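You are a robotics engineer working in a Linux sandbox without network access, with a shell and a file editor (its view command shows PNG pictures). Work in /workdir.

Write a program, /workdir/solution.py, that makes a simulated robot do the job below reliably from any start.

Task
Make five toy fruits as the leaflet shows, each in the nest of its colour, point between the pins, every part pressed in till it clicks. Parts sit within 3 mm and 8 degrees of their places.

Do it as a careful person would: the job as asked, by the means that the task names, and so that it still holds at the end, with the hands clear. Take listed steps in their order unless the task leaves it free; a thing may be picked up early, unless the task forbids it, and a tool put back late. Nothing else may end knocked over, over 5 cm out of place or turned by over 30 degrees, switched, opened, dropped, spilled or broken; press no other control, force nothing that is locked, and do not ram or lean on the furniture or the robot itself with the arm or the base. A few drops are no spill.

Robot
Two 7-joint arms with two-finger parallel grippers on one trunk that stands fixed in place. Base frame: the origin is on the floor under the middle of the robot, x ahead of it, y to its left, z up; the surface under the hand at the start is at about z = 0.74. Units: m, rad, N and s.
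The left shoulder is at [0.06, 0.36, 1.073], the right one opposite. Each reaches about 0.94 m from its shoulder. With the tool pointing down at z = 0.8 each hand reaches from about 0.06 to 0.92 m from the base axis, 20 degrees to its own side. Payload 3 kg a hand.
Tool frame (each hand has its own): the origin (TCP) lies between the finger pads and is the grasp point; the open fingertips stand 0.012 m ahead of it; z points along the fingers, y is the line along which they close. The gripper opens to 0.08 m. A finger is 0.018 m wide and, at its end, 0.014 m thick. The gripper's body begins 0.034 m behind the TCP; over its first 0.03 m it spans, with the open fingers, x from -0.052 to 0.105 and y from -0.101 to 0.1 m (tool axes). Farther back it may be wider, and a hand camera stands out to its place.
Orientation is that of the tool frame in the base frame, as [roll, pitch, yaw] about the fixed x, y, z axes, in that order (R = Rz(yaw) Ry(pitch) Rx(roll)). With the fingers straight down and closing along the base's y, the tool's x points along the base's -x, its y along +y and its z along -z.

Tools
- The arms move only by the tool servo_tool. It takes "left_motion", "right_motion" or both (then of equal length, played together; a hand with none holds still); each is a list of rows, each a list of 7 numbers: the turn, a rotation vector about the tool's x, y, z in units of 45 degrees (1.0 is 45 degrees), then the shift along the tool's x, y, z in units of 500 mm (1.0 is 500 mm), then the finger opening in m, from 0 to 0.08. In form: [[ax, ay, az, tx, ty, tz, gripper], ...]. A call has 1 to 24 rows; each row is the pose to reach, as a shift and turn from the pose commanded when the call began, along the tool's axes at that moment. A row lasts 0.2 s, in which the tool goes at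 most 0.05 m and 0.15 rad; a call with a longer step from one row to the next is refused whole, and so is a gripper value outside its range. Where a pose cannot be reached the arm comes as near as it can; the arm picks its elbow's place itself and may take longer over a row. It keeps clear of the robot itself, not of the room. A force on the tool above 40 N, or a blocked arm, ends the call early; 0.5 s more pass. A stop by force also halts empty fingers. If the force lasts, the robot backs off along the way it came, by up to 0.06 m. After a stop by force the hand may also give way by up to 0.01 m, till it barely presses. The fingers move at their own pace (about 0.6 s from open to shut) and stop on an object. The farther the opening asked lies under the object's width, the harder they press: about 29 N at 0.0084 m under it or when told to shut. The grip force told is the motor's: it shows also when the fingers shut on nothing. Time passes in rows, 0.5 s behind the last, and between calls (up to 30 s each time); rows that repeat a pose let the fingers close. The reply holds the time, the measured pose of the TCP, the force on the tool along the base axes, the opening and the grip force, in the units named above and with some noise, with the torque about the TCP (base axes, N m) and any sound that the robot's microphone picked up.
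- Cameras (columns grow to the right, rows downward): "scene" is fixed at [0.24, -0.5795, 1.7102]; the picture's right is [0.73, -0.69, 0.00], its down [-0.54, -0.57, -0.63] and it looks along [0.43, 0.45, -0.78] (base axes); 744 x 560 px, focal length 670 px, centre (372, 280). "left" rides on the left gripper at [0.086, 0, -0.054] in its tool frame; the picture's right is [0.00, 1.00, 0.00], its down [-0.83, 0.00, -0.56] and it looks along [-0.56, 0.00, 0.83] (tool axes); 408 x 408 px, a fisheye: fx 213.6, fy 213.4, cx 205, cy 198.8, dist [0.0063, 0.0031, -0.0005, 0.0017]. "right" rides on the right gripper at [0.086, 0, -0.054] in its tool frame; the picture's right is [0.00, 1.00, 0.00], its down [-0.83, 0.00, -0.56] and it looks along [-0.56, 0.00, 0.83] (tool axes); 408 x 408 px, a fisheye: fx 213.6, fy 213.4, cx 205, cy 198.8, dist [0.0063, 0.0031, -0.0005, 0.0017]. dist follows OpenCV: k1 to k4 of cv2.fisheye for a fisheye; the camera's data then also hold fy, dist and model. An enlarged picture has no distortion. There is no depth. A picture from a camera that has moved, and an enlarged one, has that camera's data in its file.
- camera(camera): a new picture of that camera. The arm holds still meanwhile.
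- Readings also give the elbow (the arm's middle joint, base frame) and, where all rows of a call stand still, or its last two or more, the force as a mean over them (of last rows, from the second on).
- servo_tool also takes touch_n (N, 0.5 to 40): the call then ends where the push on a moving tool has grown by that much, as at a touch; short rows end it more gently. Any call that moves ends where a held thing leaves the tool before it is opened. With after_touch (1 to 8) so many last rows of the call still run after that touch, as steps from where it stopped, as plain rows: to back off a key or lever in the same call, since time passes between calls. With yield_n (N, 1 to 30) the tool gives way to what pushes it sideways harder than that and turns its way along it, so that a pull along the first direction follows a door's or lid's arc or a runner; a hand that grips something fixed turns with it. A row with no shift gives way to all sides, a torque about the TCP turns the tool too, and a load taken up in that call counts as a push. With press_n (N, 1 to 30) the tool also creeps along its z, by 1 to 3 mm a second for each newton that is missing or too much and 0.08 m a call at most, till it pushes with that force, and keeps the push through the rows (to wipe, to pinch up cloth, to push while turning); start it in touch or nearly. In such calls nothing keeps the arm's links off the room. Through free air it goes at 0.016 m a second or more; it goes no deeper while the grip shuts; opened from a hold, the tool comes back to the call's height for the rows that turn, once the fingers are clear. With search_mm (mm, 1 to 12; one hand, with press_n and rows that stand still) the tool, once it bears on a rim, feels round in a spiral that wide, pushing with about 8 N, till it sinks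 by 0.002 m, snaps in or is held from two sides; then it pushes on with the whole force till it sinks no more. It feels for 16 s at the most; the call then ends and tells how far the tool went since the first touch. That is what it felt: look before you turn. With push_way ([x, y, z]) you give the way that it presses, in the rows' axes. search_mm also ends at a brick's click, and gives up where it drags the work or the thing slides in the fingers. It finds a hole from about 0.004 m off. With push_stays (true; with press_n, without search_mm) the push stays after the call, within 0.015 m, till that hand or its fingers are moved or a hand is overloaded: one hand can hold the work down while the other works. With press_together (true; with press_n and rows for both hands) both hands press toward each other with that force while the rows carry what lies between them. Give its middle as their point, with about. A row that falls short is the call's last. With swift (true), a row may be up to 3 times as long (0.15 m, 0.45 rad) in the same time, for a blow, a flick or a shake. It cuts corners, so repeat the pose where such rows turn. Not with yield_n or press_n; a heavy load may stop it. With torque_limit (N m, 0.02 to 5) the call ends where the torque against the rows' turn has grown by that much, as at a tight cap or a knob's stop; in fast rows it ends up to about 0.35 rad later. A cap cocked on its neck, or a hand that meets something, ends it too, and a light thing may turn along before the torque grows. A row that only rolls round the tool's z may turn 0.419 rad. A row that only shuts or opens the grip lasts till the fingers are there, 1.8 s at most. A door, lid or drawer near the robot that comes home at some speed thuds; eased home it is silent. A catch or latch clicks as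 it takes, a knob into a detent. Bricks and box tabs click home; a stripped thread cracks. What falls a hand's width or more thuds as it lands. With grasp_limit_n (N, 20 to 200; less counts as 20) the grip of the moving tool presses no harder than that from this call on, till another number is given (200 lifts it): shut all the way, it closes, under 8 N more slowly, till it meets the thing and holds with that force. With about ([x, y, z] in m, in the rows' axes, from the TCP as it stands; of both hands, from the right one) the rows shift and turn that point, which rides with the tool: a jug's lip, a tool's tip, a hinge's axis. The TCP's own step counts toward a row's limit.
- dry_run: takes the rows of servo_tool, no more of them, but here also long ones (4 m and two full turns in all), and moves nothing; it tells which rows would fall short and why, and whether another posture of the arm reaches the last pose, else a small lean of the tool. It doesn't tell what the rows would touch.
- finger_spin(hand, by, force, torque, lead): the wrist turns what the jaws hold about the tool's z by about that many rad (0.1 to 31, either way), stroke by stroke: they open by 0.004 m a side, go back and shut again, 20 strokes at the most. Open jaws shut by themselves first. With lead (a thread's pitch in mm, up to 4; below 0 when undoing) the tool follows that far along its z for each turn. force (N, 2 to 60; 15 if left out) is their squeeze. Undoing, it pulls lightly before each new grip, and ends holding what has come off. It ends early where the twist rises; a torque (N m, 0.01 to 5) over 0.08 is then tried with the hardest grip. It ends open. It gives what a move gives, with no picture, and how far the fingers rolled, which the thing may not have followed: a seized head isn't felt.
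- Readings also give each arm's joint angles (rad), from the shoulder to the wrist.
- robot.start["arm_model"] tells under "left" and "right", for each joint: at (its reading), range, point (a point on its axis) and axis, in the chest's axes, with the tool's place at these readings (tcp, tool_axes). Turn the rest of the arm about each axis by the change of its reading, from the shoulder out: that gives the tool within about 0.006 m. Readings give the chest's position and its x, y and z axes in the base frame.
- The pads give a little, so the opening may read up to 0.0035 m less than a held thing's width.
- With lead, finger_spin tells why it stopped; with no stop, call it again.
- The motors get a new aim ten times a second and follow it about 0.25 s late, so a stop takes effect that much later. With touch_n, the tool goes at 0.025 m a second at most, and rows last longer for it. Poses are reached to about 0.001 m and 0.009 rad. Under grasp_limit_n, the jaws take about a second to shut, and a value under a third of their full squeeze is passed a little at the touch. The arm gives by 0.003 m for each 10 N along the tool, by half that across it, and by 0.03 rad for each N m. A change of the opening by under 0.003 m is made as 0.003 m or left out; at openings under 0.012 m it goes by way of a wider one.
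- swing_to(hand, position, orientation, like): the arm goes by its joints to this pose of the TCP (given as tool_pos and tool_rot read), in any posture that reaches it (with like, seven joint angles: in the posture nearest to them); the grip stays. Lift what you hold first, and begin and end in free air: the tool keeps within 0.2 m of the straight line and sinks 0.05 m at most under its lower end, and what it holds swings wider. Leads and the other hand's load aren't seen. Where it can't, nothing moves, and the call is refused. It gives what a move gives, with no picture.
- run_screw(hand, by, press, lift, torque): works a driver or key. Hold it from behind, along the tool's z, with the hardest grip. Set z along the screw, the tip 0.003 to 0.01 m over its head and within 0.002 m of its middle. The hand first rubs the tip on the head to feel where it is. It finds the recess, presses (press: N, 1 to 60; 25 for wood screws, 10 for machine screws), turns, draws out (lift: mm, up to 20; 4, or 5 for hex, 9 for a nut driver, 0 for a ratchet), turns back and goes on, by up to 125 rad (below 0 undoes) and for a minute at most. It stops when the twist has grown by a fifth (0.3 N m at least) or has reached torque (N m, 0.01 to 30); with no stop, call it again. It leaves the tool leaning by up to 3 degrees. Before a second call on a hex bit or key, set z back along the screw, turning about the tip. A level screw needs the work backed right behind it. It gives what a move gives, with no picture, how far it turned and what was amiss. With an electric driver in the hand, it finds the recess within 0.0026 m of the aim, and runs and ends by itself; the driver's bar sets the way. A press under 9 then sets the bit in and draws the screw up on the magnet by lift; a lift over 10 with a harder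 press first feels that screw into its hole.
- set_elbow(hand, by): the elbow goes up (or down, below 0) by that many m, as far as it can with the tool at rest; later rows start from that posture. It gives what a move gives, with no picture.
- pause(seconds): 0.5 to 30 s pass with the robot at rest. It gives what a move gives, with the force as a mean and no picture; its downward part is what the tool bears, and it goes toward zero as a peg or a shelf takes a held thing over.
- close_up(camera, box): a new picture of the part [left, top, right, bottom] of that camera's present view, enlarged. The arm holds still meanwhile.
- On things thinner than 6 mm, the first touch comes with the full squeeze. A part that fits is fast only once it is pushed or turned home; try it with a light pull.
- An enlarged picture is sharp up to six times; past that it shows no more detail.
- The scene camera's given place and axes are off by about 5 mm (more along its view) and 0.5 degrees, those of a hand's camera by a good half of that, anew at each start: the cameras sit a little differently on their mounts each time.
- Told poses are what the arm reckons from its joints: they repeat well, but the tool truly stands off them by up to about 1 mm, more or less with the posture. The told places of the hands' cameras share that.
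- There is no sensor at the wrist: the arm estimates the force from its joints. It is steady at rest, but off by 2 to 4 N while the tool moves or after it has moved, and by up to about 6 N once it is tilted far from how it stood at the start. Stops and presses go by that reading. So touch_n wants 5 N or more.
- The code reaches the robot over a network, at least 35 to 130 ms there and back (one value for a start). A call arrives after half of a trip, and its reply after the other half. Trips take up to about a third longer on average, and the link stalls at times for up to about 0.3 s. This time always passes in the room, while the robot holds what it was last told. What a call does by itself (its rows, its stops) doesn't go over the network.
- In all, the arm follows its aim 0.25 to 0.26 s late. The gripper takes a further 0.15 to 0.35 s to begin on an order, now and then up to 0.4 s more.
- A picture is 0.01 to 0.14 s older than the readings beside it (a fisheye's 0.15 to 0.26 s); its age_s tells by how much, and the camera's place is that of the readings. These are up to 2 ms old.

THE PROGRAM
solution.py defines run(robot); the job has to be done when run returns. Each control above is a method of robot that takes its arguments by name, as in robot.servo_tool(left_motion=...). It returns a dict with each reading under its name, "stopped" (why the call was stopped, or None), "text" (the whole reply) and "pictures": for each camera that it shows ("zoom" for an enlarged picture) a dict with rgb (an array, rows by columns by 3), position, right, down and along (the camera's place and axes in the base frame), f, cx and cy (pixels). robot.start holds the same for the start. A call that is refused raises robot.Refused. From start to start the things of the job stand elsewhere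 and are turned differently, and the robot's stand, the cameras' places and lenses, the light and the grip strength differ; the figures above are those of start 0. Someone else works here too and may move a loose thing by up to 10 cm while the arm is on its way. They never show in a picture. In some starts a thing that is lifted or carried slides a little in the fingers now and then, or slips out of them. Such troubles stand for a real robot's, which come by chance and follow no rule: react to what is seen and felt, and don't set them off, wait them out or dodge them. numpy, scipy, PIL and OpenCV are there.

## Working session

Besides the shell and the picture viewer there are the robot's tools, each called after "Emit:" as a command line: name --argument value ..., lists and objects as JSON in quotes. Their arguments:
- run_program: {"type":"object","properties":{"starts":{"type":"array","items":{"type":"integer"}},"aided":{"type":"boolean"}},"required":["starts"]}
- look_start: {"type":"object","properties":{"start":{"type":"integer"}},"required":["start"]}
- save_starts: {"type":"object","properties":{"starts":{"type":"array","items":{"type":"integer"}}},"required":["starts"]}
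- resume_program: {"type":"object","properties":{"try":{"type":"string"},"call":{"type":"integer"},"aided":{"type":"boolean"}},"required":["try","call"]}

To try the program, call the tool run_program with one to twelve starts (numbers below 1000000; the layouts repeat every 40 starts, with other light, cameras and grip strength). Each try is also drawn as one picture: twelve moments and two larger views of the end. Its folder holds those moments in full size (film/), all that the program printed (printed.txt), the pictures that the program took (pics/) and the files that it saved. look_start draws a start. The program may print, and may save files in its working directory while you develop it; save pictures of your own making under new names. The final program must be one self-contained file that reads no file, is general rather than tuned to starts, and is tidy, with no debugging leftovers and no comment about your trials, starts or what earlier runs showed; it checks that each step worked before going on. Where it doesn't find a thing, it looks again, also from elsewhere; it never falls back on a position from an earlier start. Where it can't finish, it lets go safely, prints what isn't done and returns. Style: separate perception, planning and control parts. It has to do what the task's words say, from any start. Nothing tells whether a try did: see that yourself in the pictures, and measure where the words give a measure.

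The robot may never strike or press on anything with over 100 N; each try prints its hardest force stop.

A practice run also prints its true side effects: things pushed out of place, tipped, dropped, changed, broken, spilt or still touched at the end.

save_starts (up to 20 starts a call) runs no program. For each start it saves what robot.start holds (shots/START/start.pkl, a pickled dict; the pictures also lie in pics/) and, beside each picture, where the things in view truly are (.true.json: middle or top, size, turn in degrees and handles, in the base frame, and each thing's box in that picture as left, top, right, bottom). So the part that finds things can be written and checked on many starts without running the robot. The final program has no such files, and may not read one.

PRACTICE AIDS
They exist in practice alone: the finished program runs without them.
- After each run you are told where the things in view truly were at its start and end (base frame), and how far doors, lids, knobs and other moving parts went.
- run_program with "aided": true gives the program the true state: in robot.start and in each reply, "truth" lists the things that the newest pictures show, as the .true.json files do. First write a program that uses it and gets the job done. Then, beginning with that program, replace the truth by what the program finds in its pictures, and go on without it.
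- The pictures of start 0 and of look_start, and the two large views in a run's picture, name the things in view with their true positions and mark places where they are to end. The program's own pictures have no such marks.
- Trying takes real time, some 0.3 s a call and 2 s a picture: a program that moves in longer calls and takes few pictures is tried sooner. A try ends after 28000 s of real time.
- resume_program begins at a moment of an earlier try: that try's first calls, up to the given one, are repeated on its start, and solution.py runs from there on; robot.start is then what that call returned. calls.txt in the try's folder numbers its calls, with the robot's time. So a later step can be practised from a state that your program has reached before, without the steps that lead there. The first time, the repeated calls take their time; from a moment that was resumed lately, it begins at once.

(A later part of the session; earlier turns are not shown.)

```bash
cd /workdir && sed -n 340,669p src/p3*.py
```

```text
    return best[1]


@dataclass(frozen=True, eq=False)
class Hold:
    """A way to grip a part: across its width, the pads bearing on a line through a point."""
    point: np.ndarray               # a pose whose y axis is that line
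    depth: float                    # where the line lies along the fingers, from the TCP
    width: float
    azimuths: tuple = (0,)          # turns about the part's z at which the pads still fit
    corner: float = 0.0             # how far the line lies off the pads' middle, toward their leading corners
    pitches: tuple = tuple(range(-180, 180, 5))     # turns of the fingers about the line


def point_hold(azimuth):
    """A hold between the point of a shell and its round side."""
    x, y, _ = transform(turn("z", -azimuth), np.array([23.2 * MM, 0, 0]))
    width = SHELL_RADIUS + abs(y)
    return Hold(shift(x / 2, y - np.sign(y) * width / 2), 6.5 * MM, width, (azimuth,))


SHELL_AZIMUTHS = (0, -12, 12, -22, 22, -42, 42)
DEEP_HOLD = Hold(shift(), 6.5 * MM, 2 * SHELL_RADIUS, SHELL_AZIMUTHS)
TIP_HOLD = Hold(shift(z=MM), 10 * MM, 2 * SHELL_RADIUS, SHELL_AZIMUTHS)
LEAF_HOLD = Hold(shift(-10 * MM, 0, 0.5 * MM), PAD_MIDDLE, 39.7 * MM)
EDGE_HOLD = Hold(shift(-8 * MM, 0, 0.9 * MM), PAD_MIDDLE, 39 * MM, corner=8.5 * MM)
# The corner of a slanting finger fits into the bend of the stalk, even of a sprig that lies upside down.
STALK_HOLD = Hold(shift(9.3 * MM) @ turn("z", 90), 8.5 * MM, 6.6 * MM, corner=7 * MM,
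                  pitches=tuple(side * pitch for side in (-1, 1) for slant in range(20, 50, 5)
                                for pitch in (slant, 180 - slant)))
# In the air, one finger passes between the leaves.
FORK_HOLD = Hold(shift(0, 2 * MM), PAD_MIDDLE, 22 * MM, (-90,))
# Holds that only serve to fetch a part out of a tight spot.
POINT_HOLDS = [point_hold(azimuth) for azimuth in (-66, 66, 90)]
FLAT_HOLD = Hold(shift(7 * MM) @ turn("x", 90), 6 * MM, 6.6 * MM)
SINGLE_LEAF_HOLDS = [Hold(shift(-15.8 * MM, side * 7.4 * MM, 1.2 * MM), PAD_MIDDLE, 11 * MM, (-36.5 * side,))
                     for side in (-1, 1)]
# Holds in which a part can be laid on its seat.
SEATING_HOLDS = {"back": [DEEP_HOLD], "sprig": [LEAF_HOLD, EDGE_HOLD], "face": [TIP_HOLD]}
# The giver's hold and azimuth, and the taker's, whose fingers pass each other in a handover.
HANDOVERS = {(DEEP_HOLD, 42): (DEEP_HOLD, -42), (DEEP_HOLD, -42): (DEEP_HOLD, 42),
             (LEAF_HOLD, 0): (FORK_HOLD, -90), (FORK_HOLD, -90): (LEAF_HOLD, 0),
             (STALK_HOLD, 0): (LEAF_HOLD, 0)}


@dataclass(frozen=True)
class Grasp:
    """A hold as one hand takes it; the angles turn the tool from straight above the part."""
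    side: str
    hold: Hold
    azimuth: float
    pitch: float
    flipped: bool
    roll: float = 0.0               # levels the fingers on a part that lies aslant

    def line(self, pose):
        """The frame whose y axis is the line on which the pads bear."""
        return pose @ turn("z", self.azimuth) @ self.hold.point

    def tool(self, pose, floor=0.0):
        """The tool's pose on a part that lies at pose, with the fingertips clear of the floor."""
        beside = -self.hold.corner * np.sign(np.sin(np.radians(2 * self.pitch)).round(6))
        tool = (self.line(pose) @ turn("x", self.roll) @ turn("y", self.pitch) @ shift(beside)
                @ turn("z", 180 * self.flipped) @ HAND_DOWN @ shift(z=-self.hold.depth))
        shallowest = FINGERTIP - 0.5 * MM - self.hold.depth
        return tool @ shift(z=-np.clip(floor + 0.7 * MM - self.lowest(tool), 0, shallowest))

    def lowest(self, tool):
        """The height of the lowest corner of the open fingertips."""
        half = self.hold.width / 2 + 0.015
        return tool[2, 3] + tool[2, 2] * FINGERTIP - np.abs(tool[2, :2]) @ [0.008, half]

    def resemblance(self, other):
        if self.hold is not other.hold or abs(self.azimuth - other.azimuth) > 15:
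            return 0
        posture = (self.side, self.flipped) == (other.side, other.flipped)
        return 1 + (posture and abs(self.pitch - other.pitch) < 8)


@dataclass
class Transfer:
    """One pick and the place to which the part is then taken."""
    grasp: Grasp
    target: str                     # "seat", "table" or "other hand"
    goal: np.ndarray                # of the part
    cost: float
    risk: float = 0.0               # the share of the cost that the pick has


def reach_cost(arm, tool):
    reserve = arm.reserve(tool)
    return np.inf if reserve < 2 * MM else max(0, 0.02 - reserve) / MM * 2.5


def best_opening(tool, width, obstacles):
    """The opening that shares the room fairly between a part and its neighbours, and that room."""
    openings = width + np.array([9, 7, 5, 3.5]) * MM
    rooms = [min((opening - width) / 2, clearance(tool, opening, obstacles)) for opening in openings]
    return openings[np.argmax(rooms)], max(rooms)


def crowding_cost(tool, width, obstacles):
    """How tight the room is for the hand, at a part and where it stands to look at it."""
    gap = min(clearance(tool, width + 4 * MM, obstacles),
              clearance(tool @ shift(z=-LOOK_DISTANCE), 0.06, obstacles))
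    return np.inf if gap < -4 * MM else max(0, 2.5 * MM - gap) / MM * 15


def free_place(world, part):
    """A place on the bare table in front of the jig."""
    others = world.homes(*KINDS) + [other.pose for other in world.placed([part])]
    places = [world.jig @ shift(x, y) for x, y in grid([-0.1, -0.14, -0.18], np.linspace(-0.1, 0.2, 7))]
    return min(places, key=lambda place: abs(place[1, 3]) + 0.5 * distance(place, world.jig)
               + 10 * max(0, 0.13 - min((distance(place, pose) for pose in others), default=1)))


def rest_poses(world, part):
    """Poses in which a part can lie on the bare table, either way up, with their costs."""
    place = free_place(world, part)
    rests = []
    for yaw, roll in grid(np.arange(-150, 181, 30), [0, 180]):
        pose = place @ turn("z", yaw) @ turn("x", roll)
        pose[2, 3] += TABLE_Z - transform(pose, SHAPES[part.kind].coarse)[:, 2].min()
        rests.append((abs(yaw) / 6 + roll, pose))
    return rests


def laying_cost(arm, tool):
    return reach_cost(arm, tool) + 0.2 * tool_lean(tool) if tool_lean(tool) < 55 else np.inf


def plan_rest(world, arm, part, grip):
    """The pose in which a held part is best laid on the table."""
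    options = [(cost + laying_cost(arm, pose @ inverse(grip)), pose) for cost, pose in rest_poses(world, part)
               if clearance(pose @ inverse(grip), 0.05, np.zeros((1, 3))) > -5 * MM]
    upright_hand = rigid(free_place(world, part)[:3, 3], (HAND_DOWN @ grip)[:3, :3])
    return min(options + [(1000, upright_hand)], key=lambda entry: entry[0])[1]


def plan_handover(world, arms, part, grasp):
    """The other hand's grasp on a held part, from its far side, and the part's pose as they meet:
    the hands lie level and face each other, with their cameras up and toward the robot."""
    side = next(side for side in arms if side != grasp.side)
    hold, azimuth = HANDOVERS.get((grasp.hold, grasp.azimuth), (FORK_HOLD, -90))
    place = shift(free_place(world, part)[0, 3], 0, TABLE_Z + 0.18)
    across = [0, -np.sign(arms[side].shoulder[1]), 0]
    options = []
    for flipped, roll in itertools.product((False, True), range(2, 360, 10)):
        taker = Grasp(side, hold, azimuth, 0 if abs(grasp.pitch) > 90 else 180, flipped)
        tools = [each.tool(np.eye(4), -1) for each in (grasp, taker)]
        facing = Rotation.align_vectors([across], [tools[1][:3, 2] - tools[0][:3, 2]])[0].as_matrix()
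        meeting = place @ turn("y", roll) @ rigid(rotation=facing)
        cameras = [(meeting @ tool)[:3, 0] @ unit(np.array([-1, 0, 1])) for tool in tools]
        options.append((min(cameras), taker, meeting))
    return max(options, key=lambda entry: entry[0])[1:]


def grasps(arms, part, floor):
    """Every grasp that comes at a part from above."""
    if part.kind == "sprig":
        lies_flat = (part.pose @ LEAF_HOLD.point)[2, 3] < floor + 7 * MM
        holds = [EDGE_HOLD if lies_flat else LEAF_HOLD, STALK_HOLD, FLAT_HOLD] + SINGLE_LEAF_HOLDS
    else:
        holds = [DEEP_HOLD] + POINT_HOLDS + [TIP_HOLD] * (part.kind == "face")
    for hold, azimuth in ((hold, azimuth) for hold in holds for azimuth in hold.azimuths):
        line = part.pose @ turn("z", azimuth) @ hold.point
        slant = np.degrees(np.arcsin(line[2, 1])) * np.sign(line[2, 2])
        rolls = [0.0] + [-np.clip(slant, -15, 15)] * int(abs(slant) > 4)
        for roll, pitch in itertools.product(rolls, hold.pitches):
            if lean(line @ turn("x", roll) @ turn("y", pitch)) < 53:
                for side, flipped in itertools.product(arms, (False, True)):
                    yield Grasp(side, hold, azimuth, pitch, flipped, roll)


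def picking_cost(arm, part, grasp, tool, floor):
    """How risky a grasp is: upright, level fingers that stay off the floor are best."""
    sunk = (floor - grasp.lowest(tool)) / MM
    cost = reach_cost(arm, tool) + 0.4 * tool_lean(tool) + 0.3 * abs(grasp.azimuth) + 2 * abs(grasp.roll)
    cost += 0.5 * max(0, abs(arm.yaw(tool) - arm.easiest_yaw(tool)) - 115)
    cost += 60 * abs(tool[2, 1]) + (25 * max(0, sunk - 0.5) if sunk < 2.5 else np.inf)
    if part.kind == "sprig":
        # The pads cannot catch an edge that lies on the floor.
        line = grasp.line(part.pose)
        height = (line[2, 3] - abs(line[2, 1]) * grasp.hold.width / 2 - floor) / MM
        cost += 60 * max(0, 2.5 - height) if height > 1.8 else np.inf
    if grasp.hold is STALK_HOLD:
        cost += abs(abs(abs(grasp.pitch) - 90) - 57)
    if grasp.hold is LEAF_HOLD:
        # A leaf's thin edge can wedge itself into a pad unless it lies aslant on it.
        cost += 1.5 * np.clip(10 - grasp.pitch, 0, 10)
    if grasp.hold is EDGE_HOLD:
        # Flat leaves are caught by the pads' lower corners: the fingers point toward the stalk.
        cost += 200 * abs(tool[:2, 2] @ unit(part.pose[:2, 0]) - 0.31)
    return cost


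def plan_transfer(world, arms, part, nest, active):
    """The cheapest next move for a part: to its seat, to the table for a new grip, or to the other
    hand, which turns it over."""
    floor = world.ground(part)
    seat = world.seat(part.kind, nest)
    rests = rest_poses(world, part)
    rested = distance(part.pose, rests[0][1]) < 0.04
    options, risks = [], {}
    for grasp in grasps(arms, part, floor):
        arm = arms[grasp.side]
        pick = grasp.tool(part.pose, floor)
        risks[grasp] = picking_cost(arm, part, grasp, pick, floor)
        cost = risks[grasp] + 4 * (grasp.side != active) + 25 * sum(map(grasp.resemblance, part.failed))
        if cost == np.inf:
            continue
        from_part = inverse(part.pose) @ pick
        straight = abs(grasp.azimuth) < 25 and abs(grasp.pitch) <= 40 and not grasp.roll
        if straight and grasp.hold in SEATING_HOLDS[part.kind]:
            tool = seat @ from_part
            seating = reach_cost(arm, tool) + 0.8 * tool_lean(tool) + 12 * grasp.flipped
            options.append((Transfer(grasp, "seat", seat, cost + seating), pick))
        from_behind = abs(grasp.pitch) >= (135 if part.kind == "sprig" else 155)
        if from_behind and (grasp.hold, grasp.azimuth) in HANDOVERS:
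            options.append((Transfer(grasp, "other hand", None, cost + 120), pick))
        if grasp.hold is FLAT_HOLD:
            options.append((Transfer(grasp, "table", None, cost + 150), pick))
        for rest_cost, pose in rests:
            if pose[2, :3] @ from_part[:3, 2] < -0.55:
                idle = rested and abs(lean(pose) - lean(part.pose)) < 20
                resting = rest_cost + laying_cost(arm, pose @ from_part) + (200 if idle else 45)
                options.append((Transfer(grasp, "table", pose, cost + resting), pick))

    beneath = list(nest.parts.values())
    at_pick = world.obstacles([part] + (beneath if lies_near(part, seat) else []))
    at_goal = world.obstacles([part] + beneath)
    best, least, crowding = None, np.inf, {}
    for option, pick in sorted(options, key=lambda entry: entry[0].cost):
        if option.cost >= least:
            break
        width = option.grasp.hold.width
        if option.grasp not in crowding:
            crowding[option.grasp] = crowding_cost(pick, width, at_pick)
        option.cost += crowding[option.grasp]
        if option.cost < least and option.goal is not None:
            option.cost += crowding_cost(option.goal @ inverse(part.pose) @ pick, width, at_goal)
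        if option.cost < least:
            best, least = option, option.cost
            best.risk = crowding[best.grasp] + risks[best.grasp]
    return best


def ways_out(cloud, obstacles):
    """Yield the straight slides that give a part more room, in steps, and the room gained."""
    walls = cKDTree(obstacles[obstacles[:, 2] > cloud[:, 2].min() + 2 * MM, :2])
    for bearing in range(0, 360, 15):
        steps = np.linspace(0, 0.2, 21)[:, None] * turn("z", bearing)[:3, 0]
        rooms = walls.query((cloud + steps[:, None])[..., :2])[0].min(1).clip(0, 0.03)
        # The part may graze a wall as long as its middle keeps away.
        lane = walls.query((cloud.mean(0) + steps)[:, :2])[0]
        passable = np.cumprod(lane > np.minimum(0.012, np.maximum.accumulate(lane) - 4 * MM))
        last = np.argmax(rooms * passable - 0.7 * MM * np.arange(len(steps)))
        if rooms[last] > rooms[0] + 5 * MM:
            yield steps[:last + 1], rooms[last] - rooms[0]


def finger_gaps(tool, shifts, points):
    """The gaps between points and the shut fingers, for each of some shifts of the tool."""
    local = transform(inverse(tool @ shift(z=FINGERTIP - 0.02)), points - shifts[:, None])
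    return box_gaps(local, (0.0085, 0.014, 0.02))


def strokes(cloud, obstacles, floor):
    """Yield, with its merit, the best start of the shut fingers for each of their turns and each
    way out. A good stroke pushes with the fingers' side, well above their tip, at the part's middle."""
    middle = cloud.mean(0)
    slides = list(ways_out(cloud, obstacles))
    near = obstacles[np.linalg.norm(obstacles - middle, axis=1) < 0.075]
    span, heights = np.arange(-39, 40, 3) * MM, np.arange(floor + MM, cloud[:, 2].max() - 2 * MM, 4 * MM)
    for yaw, tilt in grid(range(0, 360, 20), [0, -25, 25]) if slides else []:
        tool = shift(*middle[:2]) @ turn("z", yaw) @ turn("y", tilt) @ HAND_DOWN
        tool[2, 3] = np.abs(tool[2, :3]) @ [0.0085, 0, FINGERTIP]
        places = grid(span, span, heights)
        places = places[np.abs(finger_gaps(tool, places, cloud).min(1) - 3.5 * MM) < 2 * MM]
        places = places[finger_gaps(tool, places, near).min(1, initial=1) > 2 * MM]
        bites = FINGERTIP - transform(inverse(tool), cloud - places[:, None])[..., 2]
        for steps, gain in slides if len(places) else []:
            way = unit(steps[-1])
            met = finger_gaps(tool, places + 9 * MM * way, cloud) < 0
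            aside = np.cross(way, cloud - middle)[:, 2]
            miss = np.maximum(np.where(met, aside, 1).min(1), np.where(met, -aside, 1).min(1)).clip(0)
            bite = np.where(met, bites, -1).max(1)
            merits = (gain + 3 * np.minimum(bite, 4 * MM) - 1.5 * miss - 0.15 * steps[-1, 0]) / MM
            merits -= len(steps) + 0.1 * abs(tilt)
            best = np.argmax(np.where(bite > 1.5 * MM, merits, -np.inf))
            if bite[best] > 1.5 * MM:
                yield merits[best], rigid(places[best]) @ tool, steps + 4 * MM * way


def plan_push(world, arms, part):
    """A stroke that shoves a part into the open: the arm's side, the tool's first pose and its
    shift. None if there is no such stroke, or if the part sits on a block or peg."""
    if part.at_home and part.kind != "back":
        return None
    obstacles = world.obstacles([part])
    for _, start, steps in sorted(strokes(part.cloud(), obstacles, world.ground(part)), key=lambda s: -s[0]):
        tools = [start] + [rigid(step) @ start for step in steps]
        costs = {side: max(reach_cost(arm, tool) for tool in (tools[0], tools[-1]))
                 + 0.2 * abs(arm.yaw(start) - arm.easiest_yaw(start)) for side, arm in arms.items()}
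        if (min(costs.values()) < 50 and all(unit(steps[-1]) @ tried < 0.9 for tried in part.shoves)
                and all(clearance(tool, 0, obstacles) > 1.5 * MM for tool in tools)):
            return min(costs, key=costs.get), start, steps[-1]
    return None


def agree(pose, other):
    return distance(pose, other) < 3 * MM and angle(pose, other) < 6


def lies_near(part, seat):
    return distance(part.pose, seat) < 6 * MM and angle(part.pose, seat) < 20


def wants_room(part, plan, seat):
    """Whether to shove a part rather than pick it: after picks that failed, or before a risky one."""
    risky = part.kind == "sprig" and plan.risk > 55 and not lies_near(part, seat)
    return len(part.failed) + 3 * risky > 2 * len(part.shoves) + 2


def lies_in_place(part, seat, clicked):
    """Whether a part lies on its seat so well that a push will take it home, or that it may stay."""
    off = inverse(seat) @ part.pose
    x, y, z = off[:3, 3] / MM
    return (np.hypot(x, y) < (3 if clicked else 2.2) and -2.5 < z < 4 and lean(off) < 7
            and abs(heading(off)) < (7 if clicked else 3.5))
```

```bash
cd /workdir && grep -h -i "refused" runs/*/log.txt | cut -c1-260 | sort | uniq -c | sort -rn | head -20; grep -l -i "swing_to was refused" runs/*/log.txt; sed -n 143,185p src/p5_job.py; cat dev/mk_stuck.py; cat dev/hook.py
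```

```text
      1 [4099 6141.4] PRINT Trouble: servo_tool was refused: row 1 steps farther than a row can; nothing moved
      1 [1284 2045.8] PRINT Trouble: servo_tool was refused: row 1 steps farther than a row can; nothing moved
      1 [1281 2041.6] PRINT Trouble: servo_tool was refused: row 1 steps farther than a row can; nothing moved
      1 [1278 2037.4] PRINT Trouble: servo_tool was refused: row 1 steps farther than a row can; nothing moved
      1 [1275 2033.1] PRINT Trouble: servo_tool was refused: row 1 steps farther than a row can; nothing moved
      1 [1272 2028.9] PRINT Trouble: servo_tool was refused: row 1 steps farther than a row can; nothing moved
      1 [1269 2024.7] PRINT Trouble: servo_tool was refused: row 1 steps farther than a row can; nothing moved
      1 [1266 2020.5] PRINT Trouble: servo_tool was refused: row 1 steps farther than a row can; nothing moved
      1 [1262 2014.9] PRINT Trouble: servo_tool was refused: row 1 steps farther than a row can; nothing moved
      1 [1257 2006.8] PRINT Trouble: servo_tool was refused: row 1 steps farther than a row can; nothing moved
      1 [1252 1999.3] PRINT Trouble: servo_tool was refused: row 1 steps farther than a row can; nothing moved
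      1 [1247 1991.5] PRINT Trouble: servo_tool was refused: row 1 steps farther than a row can; nothing moved
      1 [1242 1983.6] PRINT Trouble: servo_tool was refused: row 1 steps farther than a row can; nothing moved
      1 [1237 1975.9] PRINT Trouble: servo_tool was refused: row 1 steps farther than a row can; nothing moved
      1 [1232 1968.2] PRINT Trouble: servo_tool was refused: row 1 steps farther than a row can; nothing moved
      1 [1227 1960.5] PRINT Trouble: servo_tool was refused: row 1 steps farther than a row can; nothing moved
      1 [1222 1952.7] PRINT Trouble: servo_tool was refused: row 1 steps farther than a row can; nothing moved
      1 [1217 1944.5] PRINT Trouble: servo_tool was refused: row 1 steps farther than a row can; nothing moved
      1 [1212 1937.0] PRINT Trouble: servo_tool was refused: row 1 steps farther than a row can; nothing moved
      1 [1207 1929.5] PRINT Trouble: servo_tool was refused: row 1 steps farther than a row can; nothing moved
runs/060_start86/log.txt
runs/067_start167/log.txt
runs/073_start257/log.txt
runs/077_start47/log.txt
            for part in needed:
                if part.missing and self.search(part, patches[part.colour], inspected):
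                    sightings[part.colour].append((part.kind, Fit(part.pose, 1.0)))
            if not any(part.missing for part in needed):
                return
        # A part that shows clearly nowhere is half hidden, as a sprig is that stands in a shell.
        for part, _, fit in sorted(inspected, key=lambda entry: -entry[2].quality):
            if part.missing and fit.quality >= POOR_FIT:
                part.pose, part.missing, part.hidden = fit.pose, False, True

    def search(self, part, patches, inspected):
        """Inspect the likeliest patches, and the place where a part was lost, until it is found."""
        spots = [spot for _, spot in sorted(patches, key=lambda entry: -entry[0])[:3]]
        spots += [] if part.pose is None else [np.r_[part.pose[:2, 3], PART_Z]]
        for spot in spots:
            known = [place for other, place, _ in inspected if other is part]
            known += [other.pose[:3, 3] for other in self.world.loose(part.colour) if not other.missing]
            if all(np.linalg.norm(spot - place) > 0.02 for place in known):
                inspected.append((part, spot, self.inspect(part, spot)))
                if not part.missing:
                    return True
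        return False

    def look_at(self, hand, part, point, radius):
        """A picture for measuring a part, blind to other things of its colour."""
        hidden = self.world.lookalikes(part.colour, self.world.placed([part]), 1.5 * MM)
        return hand.look(point, radius).without(hidden)

    def inspect(self, part, spot):
        """Measure a part that may lie in any way near a spot, looking from several sides."""
        obstacles = self.world.obstacles()
        looks = {side: plan_looks(arm, spot, obstacles) for side, arm in self.arms.items()}
        hand = self.take_hand(max(looks, key=lambda side: looks[side][0] + 0.1 * (side == self.active)))
        hand.set_jaws(0.08)
        views = []
        for tool in looks[hand.side][1]:
            self.travel(hand, tool)
            views.append(self.look_at(hand, part, spot, 0.05))
        fit = find_tumbled(views, part.kind, part.colour, spot) if views else Fit(None, 0.0)
        if part.kind == "face" and fit.quality > 0 and self.world.on_its_back(part, fit.pose, 3 * MM):
            fit = find_level(views, part.kind, part.colour, fit.pose[:3, 3])
        part.hidden = fit.quality >= POOR_FIT and not part.missing and agree(fit.pose, part.pose)
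        part.missing, part.stray = not (part.hidden or fit.quality >= FAIR_FIT), False
"""mk_stuck.py RUN CALL : harness that resumes right after a sprig was let go on its seat"""
import sys,re
run,call=sys.argv[1],int(sys.argv[2])
L=open(f'/workdir/runs/{run}/log.txt').read().splitlines()
M=[[float(x) for x in re.findall(r'-?\d+\.\d*',l.split(' d[')[1])] for l in L if 'mount q' in l][:2]
B=[l for l in L if re.match(r'\[ *\d+',l) and int(l[1:5])<=call]
jig=re.search(r'\(([-\d.]+),([-\d.]+),([-\d.]+)\) h([-\d.]+)',[l for l in B if '  jig q' in l][-1]).groups()
colour=[l for l in B if '] advance sprig' in l][-1].split()[-1]
side,pitch=re.search(r': (\w+) \w+ az\S+ p(-?\d+)',[l for l in B if 'PLAN sprig' in l][-1]).groups()
print(M,jig,colour,side,pitch)
open('/workdir/dev/extra.py','w').write(open('/workdir/dev/x_head.py').read()+f'''
def run(robot):
    job, w = setup(robot, {int(run.split('start')[1])%40}, {M[0]}, {M[1]})
    w.jig = shift(*np.array([{jig[0]}, {jig[1]}, {jig[2]}]) * MM) @ turn('z', {jig[3]})
    names = ['orange', 'yellow', 'red', 'purple', 'green']; k = names.index('{colour}')
    w.nests = [Nest(c, o, {{}}) for c, o in zip(names, LABEL_OFFSETS)]
    for i, nest in enumerate(w.nests):
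        for kind in KINDS[:(i == 0) if k == 0 else 3 if i == 0 else 2 if i < k else 1]:
            p = w.part_for(kind, nest); p.missing = False; nest.add(p, w.seat(kind, nest))
    job.link.clicks = w.joints()
    nest = w.nests[k]
    part = w.part_for('sprig', nest); part.missing = False
    hand = job.hands['{side}']; job.active = '{side}'
    hand.grasp = Grasp('{side}', LEAF_HOLD, 0, {pitch}, False); seat = w.seat('sprig', nest)
    hand.grip = inverse(hand.grasp.tool(seat)) @ seat
    job.stand_back(hand, part, seat)
    for _ in range(8):
        if part.seated: break
        try: job.advance('sprig', nest)
        except Trouble as t:
            print(t); job.recover()
    print('seated', part.seated)
''')


# ======================= dev hook =======================
import pickle as _pk, time as _tm, traceback as _tb
np.set_printoptions(precision=2, suppress=True, linewidth=170)
VERBOSE = globals().get('VERBOSE', False)
_LOG = open("log.txt", "w", buffering=1)
_S = dict(n=0, t=0.0, truth={}, ov=0, save=SAVE_VIEWS)
def _log(*a):
    print(f"[{_S['n']:4d} {_S['t']:6.1f}]", *a, file=_LOG)
def _p(T):
    return f"({T[0,3]*1e3:.1f},{T[1,3]*1e3:.1f},{T[2,3]*1e3:.1f}) h{heading(T):.1f} l{lean(T):.1f}"
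def _d(T):
    return f"d{np.round(T[:3,3]*1e3,1)} r{np.round(rotation_vector(T),1)}"
_print = print
def print(*a, **k):
    if "file" not in k: _log("PRINT", *a)
    if "file" in k or not globals().get("QUIET"): _print(*a, **k)
_call = Link.call
def _c(self, name, **kw):
    _S['n'] += 1
    r = _call(self, name, **kw)
    _S['t'] = r.get('time_s', _S['t'])
    if r.get('truth'):
        _S['truth'] = r['truth']
    if VERBOSE and name == 'servo_tool':
        side = 'left' if 'left_motion' in kw or kw.get('hand') == 'left' else 'right'
        _log('   v', side, len(kw[side + '_motion']), np.round(kw[side + '_motion'][-1], 2), r[side + '_tool_pos'], r[side + '_tool_rot'], r[side + '_joint angles'], r['text'].split('time_s')[0][:200].replace('\n', ' '))
    if 'right_elbow' in r and r['right_elbow'][1] < _S.get('elbow', 0): _S['elbow'] = r['right_elbow'][1]; _S['elbow_n'] = _S['n']
    if name == 'swing_to': _log('   swing', r[kw['hand'] + '_joint angles'], r[kw['hand'] + '_elbow'])
    heard = [l for l in r['text'].splitlines() if l.startswith('heard')]
    opts = {k: v for k, v in kw.items() if not k.endswith('motion') and k not in ('box', 'camera', 'push_way')}
    if r.get('stopped') or heard or opts:
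        side = 'left' if 'left_motion' in kw or kw.get('hand') == 'left' else 'right'
        _log('   call', name, opts, 'STOPPED ' + str(r['stopped']) if r.get('stopped') else '', heard, r.get(side + '_wrist_force'), r.get(side + '_tool_pos'), r.get(side + '_opening'))
    return r
Link.call = _c
_vi = View.__init__
def _v(self, picture, pose, white):
    _vi(self, picture, pose, white); self.picture = {k: picture[k] for k in ('rgb', 'f', 'cx', 'cy')}; self.white = white
View.__init__ = _v
_look = Hand.look
def _l(self, point, radius):
    v = _look(self, point, radius); v.n = _S['n']; v.tool = self.pose; v.side = self.side; v.opening = self.opening; v.truth = _S['truth']
    if _S['save']:
        _pk.dump(dict(picture=v.picture, white=v.white, pose=v.pose, tool=v.tool, side=v.side, opening=v.opening, truth=v.truth), open(f"v{v.n:04d}.pkl", "wb"))
    return v
Hand.look = _l
def _ov(v, shape, pose, text):
    im = np.clip(v.image * 1.2, 0, 255).astype(np.uint8); im[::4, ::4][v.blind[::4, ::4] > 0] = (0, 0, 255)
    try:
        for a in v.project(transform(pose, shape.outline(v, pose)[0]))[::2]:
            cv2.circle(im, tuple(np.rint(np.clip(a, -999, 999)).astype(int).tolist()), 1, (255, 255, 255), -1)
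    except Exception: pass
    cv2.putText(im, f"{getattr(v,'n',0)} " + text, (2, 14), 0, 0.5, (0, 255, 255), 1)
    cv2.imwrite(f"ov{getattr(v,'n',0):04d}.jpg", im[..., ::-1])
def _terr(v, kind, colour, pose):
    tr = getattr(v, 'truth', None)
    if not tr: return ''
    tr = tr['things'] if isinstance(tr, dict) else tr
    c = [t for t in tr if (('leaf sprig' in t['name']) if kind == 'sprig' else (colour in t['name'] and 'shell' in t['name']))]
    if not c: return ''
    ctr = transform(pose, np.array([-0.0006 if kind == 'sprig' else 0.0036, 0, 0]))
    t = min(c, key=lambda t: np.linalg.norm(np.array(t['centre'])[:2] - ctr[:2]) + 0.003 * (kind not in t['name']))
    return f"ERR {np.round((ctr - t['centre']) * 1e3, 1)} yaw {(heading(pose) - t['yaw'] - 90 + 180) % 360 - 180:.1f} [{t['name']}]"
_fp = find_part
def find_part(views, kind, colour, *a, **k):
    t = _tm.process_time(); f = _fp(views, kind, colour, *a, **k); view = views[-1]
    if _S['save']: _pk.dump(dict(kind=kind, colour=colour, a=a, k=k, pose=f.pose, q=f.quality, why=_S.get('why'), views=[v.n for v in views], blind=[np.packbits(v.blind) for v in views]), open(f"f{view.n:04d}.pkl", "wb"))
    _log(f"  find{len(views)} {kind} {colour} q{f.quality:.2f} {_p(f.pose)} {_terr(view, kind, colour, f.pose)} {_tm.process_time()-t:.1f}s")
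    for v in views: _ov(v, SHAPES[kind], f.pose, f"{kind} {colour} q{f.quality:.2f}")
    return f
_ag = align_groove
def align_groove(view, pose):
    p = _ag(view, pose); _log(f"  groove {_p(pose)} -> {_p(p)} {_terr(view, 'face', '', p)}")
    _pk.dump(dict(picture=view.picture, white=view.white, pose=view.pose, truth=view.truth, guess=pose), open(f"groove{view.n:04d}.pkl", "wb"))
    return p
_fj = fit_jig
def fit_jig(view, *a, **k):
    f = _fj(view, *a, **k); _log(f"  jig q{f.quality:.2f} {_p(f.pose)}"); _ov(view, LABELS, f.pose, f"jig q{f.quality:.2f}"); return f
_fo = fit_outline
def fit_outline(views, shape, colour, guess, *a, **k):
    f = _fo(views, shape, colour, guess, *a, **k)
    if 'visible' in k:
        v = views[0]; _log(f"  seat {colour} q{f.quality:.2f} {_p(guess)} -> {_p(f.pose)} {_terr(v, 'back', colour, f.pose)}"); _ov(v, shape, f.pose, f"seat q{f.quality:.2f}")
        _pk.dump(dict(picture=v.picture, white=v.white, pose=v.pose, tool=v.tool, side=v.side, opening=v.opening, truth=v.truth, colour=colour, guess=guess), open(f"seat{v.n:04d}.pkl", "wb"))
    return f
_fl = find_leaflet
def find_leaflet(views):
    t = _tm.process_time(); f = _fl(views); _log(f"  leaflet q{f.quality:.2f} {_p(f.pose)} {_tm.process_time()-t:.1f}s"); return f
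_cm = calibrate_mount
def calibrate_mount(*a):
    f = _cm(*a); _log(f"  mount q{f.quality:.2f} {_d(inverse(CAMERA_MOUNT) @ f.pose)}"); return f
_pt = plan_transfer
def plan_transfer(world, arms, part, *a, **k):
    t = _tm.process_time(); p = _pt(world, arms, part, *a, **k)
    if p is None or p.cost > 70:
        _pk.dump(dict(jig=world.jig, leaflet=world.leaflet, layout=[(x.kind, x.home) for x in world.parts if x.home is not None], part=world.parts.index(part), nest=world.nests.index(a[0]), truth=_S['truth'],
                      parts=[(x.kind, x.colour, x.pose, x.missing, x.seated) for x in world.parts],
                      nests=[(n.colour, n.offset, {k: world.parts.index(v) for k, v in n.parts.items()}) for n in world.nests],
                      arms={s: vars(v) for s, v in arms.items()}), open(f"w{_S['n']:04d}.pkl", "wb"))
    _log(f"PLAN {part} at {_p(part.pose)}:", p and f"{p.grasp.side} {([k for k, v in globals().items() if v is p.grasp.hold] + ['EXTRA'])[0]} az{p.grasp.azimuth} p{p.grasp.pitch} {'F' * p.grasp.flipped} -> {p.target} cost {p.cost:.0f} risk {p.risk:.0f}", f"{_tm.process_time()-t:.1f}s"); return p
_pp = plan_push
def plan_push(world, arms, part):
    t = _tm.process_time(); r = _pp(world, arms, part)
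    _log("  STROKE", r and f"{r[0]} {_p(r[1])} slide {np.round(r[2] * 1e3)}", f"{_tm.process_time()-t:.1f}s"); return r
_fh = find_held
def find_held(view, kind, colour, guess):
    f = _fh(view, kind, colour, guess); _log(f"  held q{f.quality:.2f} {_d(inverse(guess) @ f.pose)}"); return f
def _wrap(name):
    f = getattr(Job, name)
    def g(self, *a, **k):
        _S['why'] = name
        _log(name, *[str(x) if isinstance(x, (str, Part)) else getattr(x, 'side', None) or getattr(x, 'colour', '') for x in a])
        g0 = getattr(a[0], 'grip', None) if a else None
        if name in ('confirm',) and isinstance(a[0], Hand): _log('  joints', a[0].side, self.link.readings[a[0].side + '_joint angles'])
        r = f(self, *a, **k)
        if name == 'check_grip': _log('  slide', _d(inverse(g0) @ a[0].grip), a[0].opening)
        if name == 'pick': _log('  grip', _d(a[0].grip), a[0].opening)
        if isinstance(r, np.ndarray) and r.shape == (4, 4): _log("  ->", name, _p(r), _d(r) if name in ('pick', 'measure_in_hand') else '', {s: h.opening for s, h in self.hands.items()})
        return r
    setattr(Job, name, g)
for _n in WRAP:
    if hasattr(Job, _n): _wrap(_n)
_run = run
def run(robot):
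    try:
        _run(robot)
    except Exception:
        _log(_tb.format_exc()); _print(_tb.format_exc())
    _log("END cpu", _tm.process_time())
    _print("calls", _S['n'], "time", _S['t'], "elbow", _S.get("elbow"), _S.get("elbow_n"))
```

```bash
cd /workdir && grep -c -i "row 1 steps farther" runs/*/log.txt | grep -v ":0"; echo; grep -i "swing_to was refused" runs/*/log.txt | cut -c1-420 | awk -F: '{print}' | sort -u -t']' -k2 | head; for r in 060_start86 067_start167 073_start257 077_start47; do grep -c "swing_to was refused" runs/$r/log.txt; done
```

```text
runs/036_start8/log.txt:1
runs/037_start8/log.txt:3
runs/045_start3/log.txt:1
runs/069_start253/log.txt:1
runs/069_start282/log.txt:68
runs/073_start257/log.txt:2

runs/060_start86/log.txt:[ 810 1212.4] PRINT Trouble: swing_to was refused: it found no way there; nothing moved
runs/073_start257/log.txt:[ 813 1229.7] PRINT While recovering: swing_to was refused: it found no way there; nothing moved
runs/077_start47/log.txt:[   8  645.7] PRINT swing_to was refused: it found no way there; nothing moved
1
1
3
4
```

```bash
cd /workdir && for r in 069_start282 073_start257 069_start253; do echo == $r; n=$(grep -n "row 1 steps farther" runs/$r/log.txt | head -1 | cut -d: -f1); sed -n "$((n-14)),$((n+8))p" runs/$r/log.txt | cut -c1-260; done
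```

```text
== 069_start282
[ 975 1557.6]   joints right [-0.433, 1.065, 0.628, 1.525, -2.536, -0.042, -1.141]
[ 976 1557.6]   find1 sprig leaf q0.89 (795.8,-220.8,758.2) h3.4 l5.6 ERR [0.2 0.2 0.1] yaw 0.4 [dark leaf sprig] 0.2s
[ 981 1568.1]    call servo_tool {'touch_n': 7}  [] [1.0, 0.7, 0.9] [0.7842, -0.172, 0.7698] 0.0256
[ 983 1571.1] PRINT Trouble: the fingers missed the sprig
[ 983 1571.1] recover
[ 984 1573.2]    call pause {'seconds': 1.5}  [] [1.6, -0.5, 0.6] [0.7842, -0.1722, 0.7693] 0.026
[ 985 1577.9]    call servo_tool {'touch_n': 15}  [] [4.2, 0.7, -2.0] [0.7596, -0.1871, 0.7976] 0.026
[ 985 1577.9] advance sprig purple
[ 985 1577.9] PLAN sprig at (778.7,-171.0,757.0) h15.6 l26.7: right STALK_HOLD az0 p-10 F -> table cost 141 2.8s
[ 987 1584.0] confirm right sprig
[ 987 1584.0]   joints right [0.089, 1.03, -0.045, 1.227, -2.279, -0.487, -0.916]
[ 988 1584.0]   find1 sprig leaf q0.23 (755.5,-159.7,763.0) h-0.5 l28.5 ERR [10.   4.3 18.8] yaw 88.5 [dark leaf sprig] 0.1s
[ 988 1584.0] advance sprig purple
[ 990 1588.4] inspect sprig 
[ 993 1594.4] PRINT Trouble: servo_tool was refused: row 1 steps farther than a row can; nothing moved
[ 993 1594.4] recover
[ 994 1596.6]    call pause {'seconds': 1.5}  [] [2.8, 1.0, -0.5] [0.7552, -0.1888, 0.8309] 0.08
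[ 994 1596.6] advance sprig purple
[ 995 1598.4] inspect sprig 
[ 998 1602.3] PRINT Trouble: servo_tool was refused: row 1 steps farther than a row can; nothing moved
[ 998 1602.3] recover
[ 999 1604.6]    call pause {'seconds': 1.5}  [] [3.8, 1.0, -1.4] [0.7543, -0.1896, 0.833] 0.08
[ 999 1604.6] advance sprig purple
== 073_start257
[ 782 1165.8] inspect sprig 
[ 790 1181.0]   find3 sprig leaf q0.77 (463.8,47.4,742.0) h46.1 l173.3 ERR [ 0.4 -0.1 -0.1] yaw -179.9 [dark leaf sprig] 3.6s
[ 790 1181.0] PLAN sprig at (463.8,47.4,742.0) h46.1 l173.3: left STALK_HOLD az0 p-150  -> other hand cost 148 0.6s
[ 795 1203.2] confirm left sprig
[ 795 1203.2]   joints left [-0.003, 0.518, 0.494, 2.281, -2.562, 0.101, -0.969]
[ 796 1203.2]   find1 sprig leaf q0.98 (464.1,47.1,742.9) h46.2 l174.0 ERR [ 0.7 -0.3  0.9] yaw -179.8 [dark leaf sprig] 0.2s
[ 796 1203.2] pick left sprig left
[ 800 1212.1]    call servo_tool {'touch_n': 7}  [] [-1.4, 0.2, 2.8] [0.4717, 0.0526, 0.7559] 0.0133
[ 802 1215.0]   grip d[-8.   9.1 10.4] r[ 28.3 -18.5 -85.9] 0.0065
[ 802 1215.0] hand_over left
[ 806 1219.9] PRINT Trouble: swing_to was refused: it found no way there; nothing moved
[ 806 1219.9] recover
[ 807 1222.0]    call pause {'seconds': 1.5}  [] [-1.6, 1.2, 0.7] [0.4206, -0.4502, 0.9995] 0.0517
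[ 807 1222.0] set_down left
[ 809 1226.0] PRINT While recovering: servo_tool was refused: row 1 steps farther than a row can; nothing moved
[ 810 1228.1]    call pause {'seconds': 1.5}  [] [-0.1, 0.5, 0.8] [0.4206, -0.4502, 0.9995] 0.0517
[ 813 1229.7] PRINT While recovering: swing_to was refused: it found no way there; nothing moved
[ 814 1231.8]    call pause {'seconds': 1.5}  [] [-0.7, 1.4, 1.0] [0.4207, -0.4501, 0.9995] 0.0517
[ 815 1231.8] PRINT While recovering: swing_to was refused: it found no way there; nothing moved
[ 816 1233.4]    call servo_tool {}  ['heard: thud'] [-0.6, -0.7, 0.9] [0.4732, 0.0363, 0.9554] 0.0365
[ 816 1233.4] advance sprig red
[ 818 1236.7] survey 
[ 818 1236.7] glimpse   
== 069_start253
[ 656  921.9] PLAN sprig at (712.1,-115.7,753.7) h-145.9 l172.3: right STALK_HOLD az0 p-165  -> other hand cost 465 0.4s
[ 656  921.9] push sprig
[ 660  935.1] confirm right sprig
[ 660  935.1]   joints right [0.37, 1.253, 0.037, 0.691, -0.103, 1.587, -0.19]
[ 661  935.1]   find1 sprig leaf q0.99 (712.4,-115.8,754.9) h-145.9 l172.9 ERR [-0.1 -0.5  0.8] yaw -179.9 [dark leaf sprig] 0.2s
[ 661  935.1] pick right sprig right
[ 664  941.0]    call servo_tool {'touch_n': 7} STOPPED stopped in row 10 (right hand): the force on the tool changed by as much as was asked; the commanded pose now lies on the row's line, as far along as the tool got [] [1.1, -0.2, 1.3] [0.7088, -0.1183, 0.7
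[ 664  941.0] PRINT Trouble: the fingers met something beside the sprig
[ 664  941.0] recover
[ 665  943.1]    call pause {'seconds': 1.5}  [] [0.8, -0.4, 1.1] [0.7088, -0.1183, 0.7766] 0.0265
[ 666  947.7]    call servo_tool {'touch_n': 15}  [] [-0.2, -1.7, -1.2] [0.7222, -0.1112, 0.8137] 0.0265
[ 666  947.7] advance sprig yellow
[ 666  947.7] PLAN sprig at (712.4,-115.8,754.9) h-145.9 l172.9: right STALK_HOLD az0 p-160 F -> other hand cost 490 0.3s
[ 666  947.7] push sprig
[ 671  961.9] PRINT Trouble: servo_tool was refused: row 1 steps farther than a row can; nothing moved
[ 671  961.9] recover
[ 672  964.0]    call pause {'seconds': 1.5}  [] [-0.1, -0.3, 0.1] [0.7323, -0.103, 0.8601] 0.0605
[ 672  964.0] advance sprig yellow
[ 672  964.0] PLAN sprig at (712.4,-115.8,754.9) h-145.9 l172.9: right STALK_HOLD az0 p-160 F -> other hand cost 490 0.3s
[ 672  964.0] push sprig
[ 675  967.7] PRINT Trouble: the right arm fell short
[ 675  967.7] recover
[ 676  969.7]    call pause {'seconds': 1.5}  [] [-0.9, -3.1, -0.6] [0.7282, -0.1051, 0.8495] 0.0605
```

```bash
cd /workdir && for r in 060_start86 067_start167 073_start257; do echo == $r; n=$(grep -n "swing_to was refused" runs/$r/log.txt | head -1 | cut -d: -f1); sed -n "$((n-8)),$((n+10))p" runs/$r/log.txt | cut -c1-260; done
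```

```text
== 060_start86
[ 800 1196.8]   find1 back purple q0.90 (599.8,163.3,752.0) h154.0 l150.5  0.3s
[ 800 1196.8] pick left purple back shell left
[ 800 1196.8] confirm left green back shell
[ 800 1196.8]   joints left [0.986, 0.639, -0.581, 2.037, 0.257, 0.663, 0.642]
[ 801 1196.8]   find1 back green q0.72 (622.0,186.0,760.1) h-30.3 l0.9  0.5s
[ 804 1204.5]    call servo_tool {'touch_n': 7} STOPPED stopped in row 18 (left hand): the force on the tool changed by as much as was asked; the commanded pose now lies on the row's line, as far along as the tool got [] [0.1, -0.4, 1.5] [0.6001, 0.1612, 0.763
[ 806 1207.4]   grip d[ 0.1  0.  11.3] r[ -9.2 -23.7  41.3] 0.0323
[ 806 1207.4] hand_over left
[ 810 1212.4] PRINT Trouble: swing_to was refused: it found no way there; nothing moved
[ 810 1212.4] recover
[ 811 1214.5]    call pause {'seconds': 1.5}  [] [-1.9, -1.2, 2.1] [0.4203, -0.4502, 1.0003] 0.0459
[ 811 1214.5] set_down left
[ 815 1227.4]    call servo_tool {'touch_n': 6} STOPPED stopped in row 13 (left hand): the force on the tool changed by as much as was asked; the commanded pose now lies on the row's line, as far along as the tool got [] [-0.7, -0.5, 0.3] [0.4758, 0.0116, 0.75
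[ 816 1228.8] stand_back left purple back shell 
[ 818 1231.8] confirm left purple back shell
[ 818 1231.8]   joints left [1.197, 0.532, -0.391, 2.211, -0.524, 0.501, -1.08]
[ 819 1231.8]   find1 back purple q0.92 (479.6,15.2,738.7) h-0.5 l179.5  0.2s
[ 819 1231.8] advance back purple
[ 819 1231.8] PLAN purple back shell at (479.6,15.2,738.7) h-0.5 l179.5: left DEEP_HOLD az42 p-180  -> other hand cost 154 0.7s
== 067_start167
[ 301  432.3] PLAN red back shell at (591.9,-181.5,752.1) h-52.6 l179.0: left DEEP_HOLD az-42 p-180  -> other hand cost 143 0.3s
[ 305  450.9] confirm left red back shell
[ 305  450.9]   joints left [0.457, 1.103, 0.546, 1.14, -0.576, 1.056, -2.281]
[ 306  450.9]   find1 back red q0.75 (591.9,-181.2,752.0) h-52.8 l179.0  0.4s
[ 306  450.9] pick left red back shell left
[ 311  460.9]    call servo_tool {'touch_n': 7} STOPPED stopped in row 18 (left hand): the force on the tool changed by as much as was asked; the commanded pose now lies on the row's line, as far along as the tool got [] [-1.0, -0.3, -0.9] [0.5918, -0.1808, 0.
[ 313  463.9]   grip d[-0.1  0.3 12.8] r[-0.   0.1 42. ] 0.0322
[ 313  463.9] hand_over left
[ 317  469.0] PRINT Trouble: swing_to was refused: it found no way there; nothing moved
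[ 317  469.0] recover
[ 318  471.2]    call pause {'seconds': 1.5}  [] [2.0, 0.9, 0.3] [0.4202, -0.4496, 1.0] 0.0461
[ 318  471.2] set_down left
[ 320  478.6]    call servo_tool {'touch_n': 6} STOPPED stopped in row 17 (left hand): the force on the tool changed by as much as was asked; the commanded pose now lies on the row's line, as far along as the tool got [] [0.1, 2.8, -0.6] [0.3998, -0.0336, 0.75
[ 321  480.0] stand_back left red back shell 
[ 323  483.1] confirm left red back shell
[ 323  483.1]   joints left [0.346, 0.483, 0.459, 2.293, -0.487, 0.452, -1.208]
[ 324  483.1]   find1 back red q0.97 (399.4,-33.8,739.3) h-0.4 l179.0  0.2s
[ 324  483.1] advance back red
[ 324  483.1] PLAN red back shell at (399.4,-33.8,739.3) h-0.4 l179.0: left DEEP_HOLD az42 p-180  -> other hand cost 145 0.5s
== 073_start257
[ 790 1181.0] PLAN sprig at (463.8,47.4,742.0) h46.1 l173.3: left STALK_HOLD az0 p-150  -> other hand cost 148 0.6s
[ 795 1203.2] confirm left sprig
[ 795 1203.2]   joints left [-0.003, 0.518, 0.494, 2.281, -2.562, 0.101, -0.969]
[ 796 1203.2]   find1 sprig leaf q0.98 (464.1,47.1,742.9) h46.2 l174.0 ERR [ 0.7 -0.3  0.9] yaw -179.8 [dark leaf sprig] 0.2s
[ 796 1203.2] pick left sprig left
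[ 800 1212.1]    call servo_tool {'touch_n': 7}  [] [-1.4, 0.2, 2.8] [0.4717, 0.0526, 0.7559] 0.0133
[ 802 1215.0]   grip d[-8.   9.1 10.4] r[ 28.3 -18.5 -85.9] 0.0065
[ 802 1215.0] hand_over left
[ 806 1219.9] PRINT Trouble: swing_to was refused: it found no way there; nothing moved
[ 806 1219.9] recover
[ 807 1222.0]    call pause {'seconds': 1.5}  [] [-1.6, 1.2, 0.7] [0.4206, -0.4502, 0.9995] 0.0517
[ 807 1222.0] set_down left
[ 809 1226.0] PRINT While recovering: servo_tool was refused: row 1 steps farther than a row can; nothing moved
[ 810 1228.1]    call pause {'seconds': 1.5}  [] [-0.1, 0.5, 0.8] [0.4206, -0.4502, 0.9995] 0.0517
[ 813 1229.7] PRINT While recovering: swing_to was refused: it found no way there; nothing moved
[ 814 1231.8]    call pause {'seconds': 1.5}  [] [-0.7, 1.4, 1.0] [0.4207, -0.4501, 0.9995] 0.0517
[ 815 1231.8] PRINT While recovering: swing_to was refused: it found no way there; nothing moved
[ 816 1233.4]    call servo_tool {}  ['heard: thud'] [-0.6, -0.7, 0.9] [0.4732, 0.0363, 0.9554] 0.0365
[ 816 1233.4] advance sprig red
```

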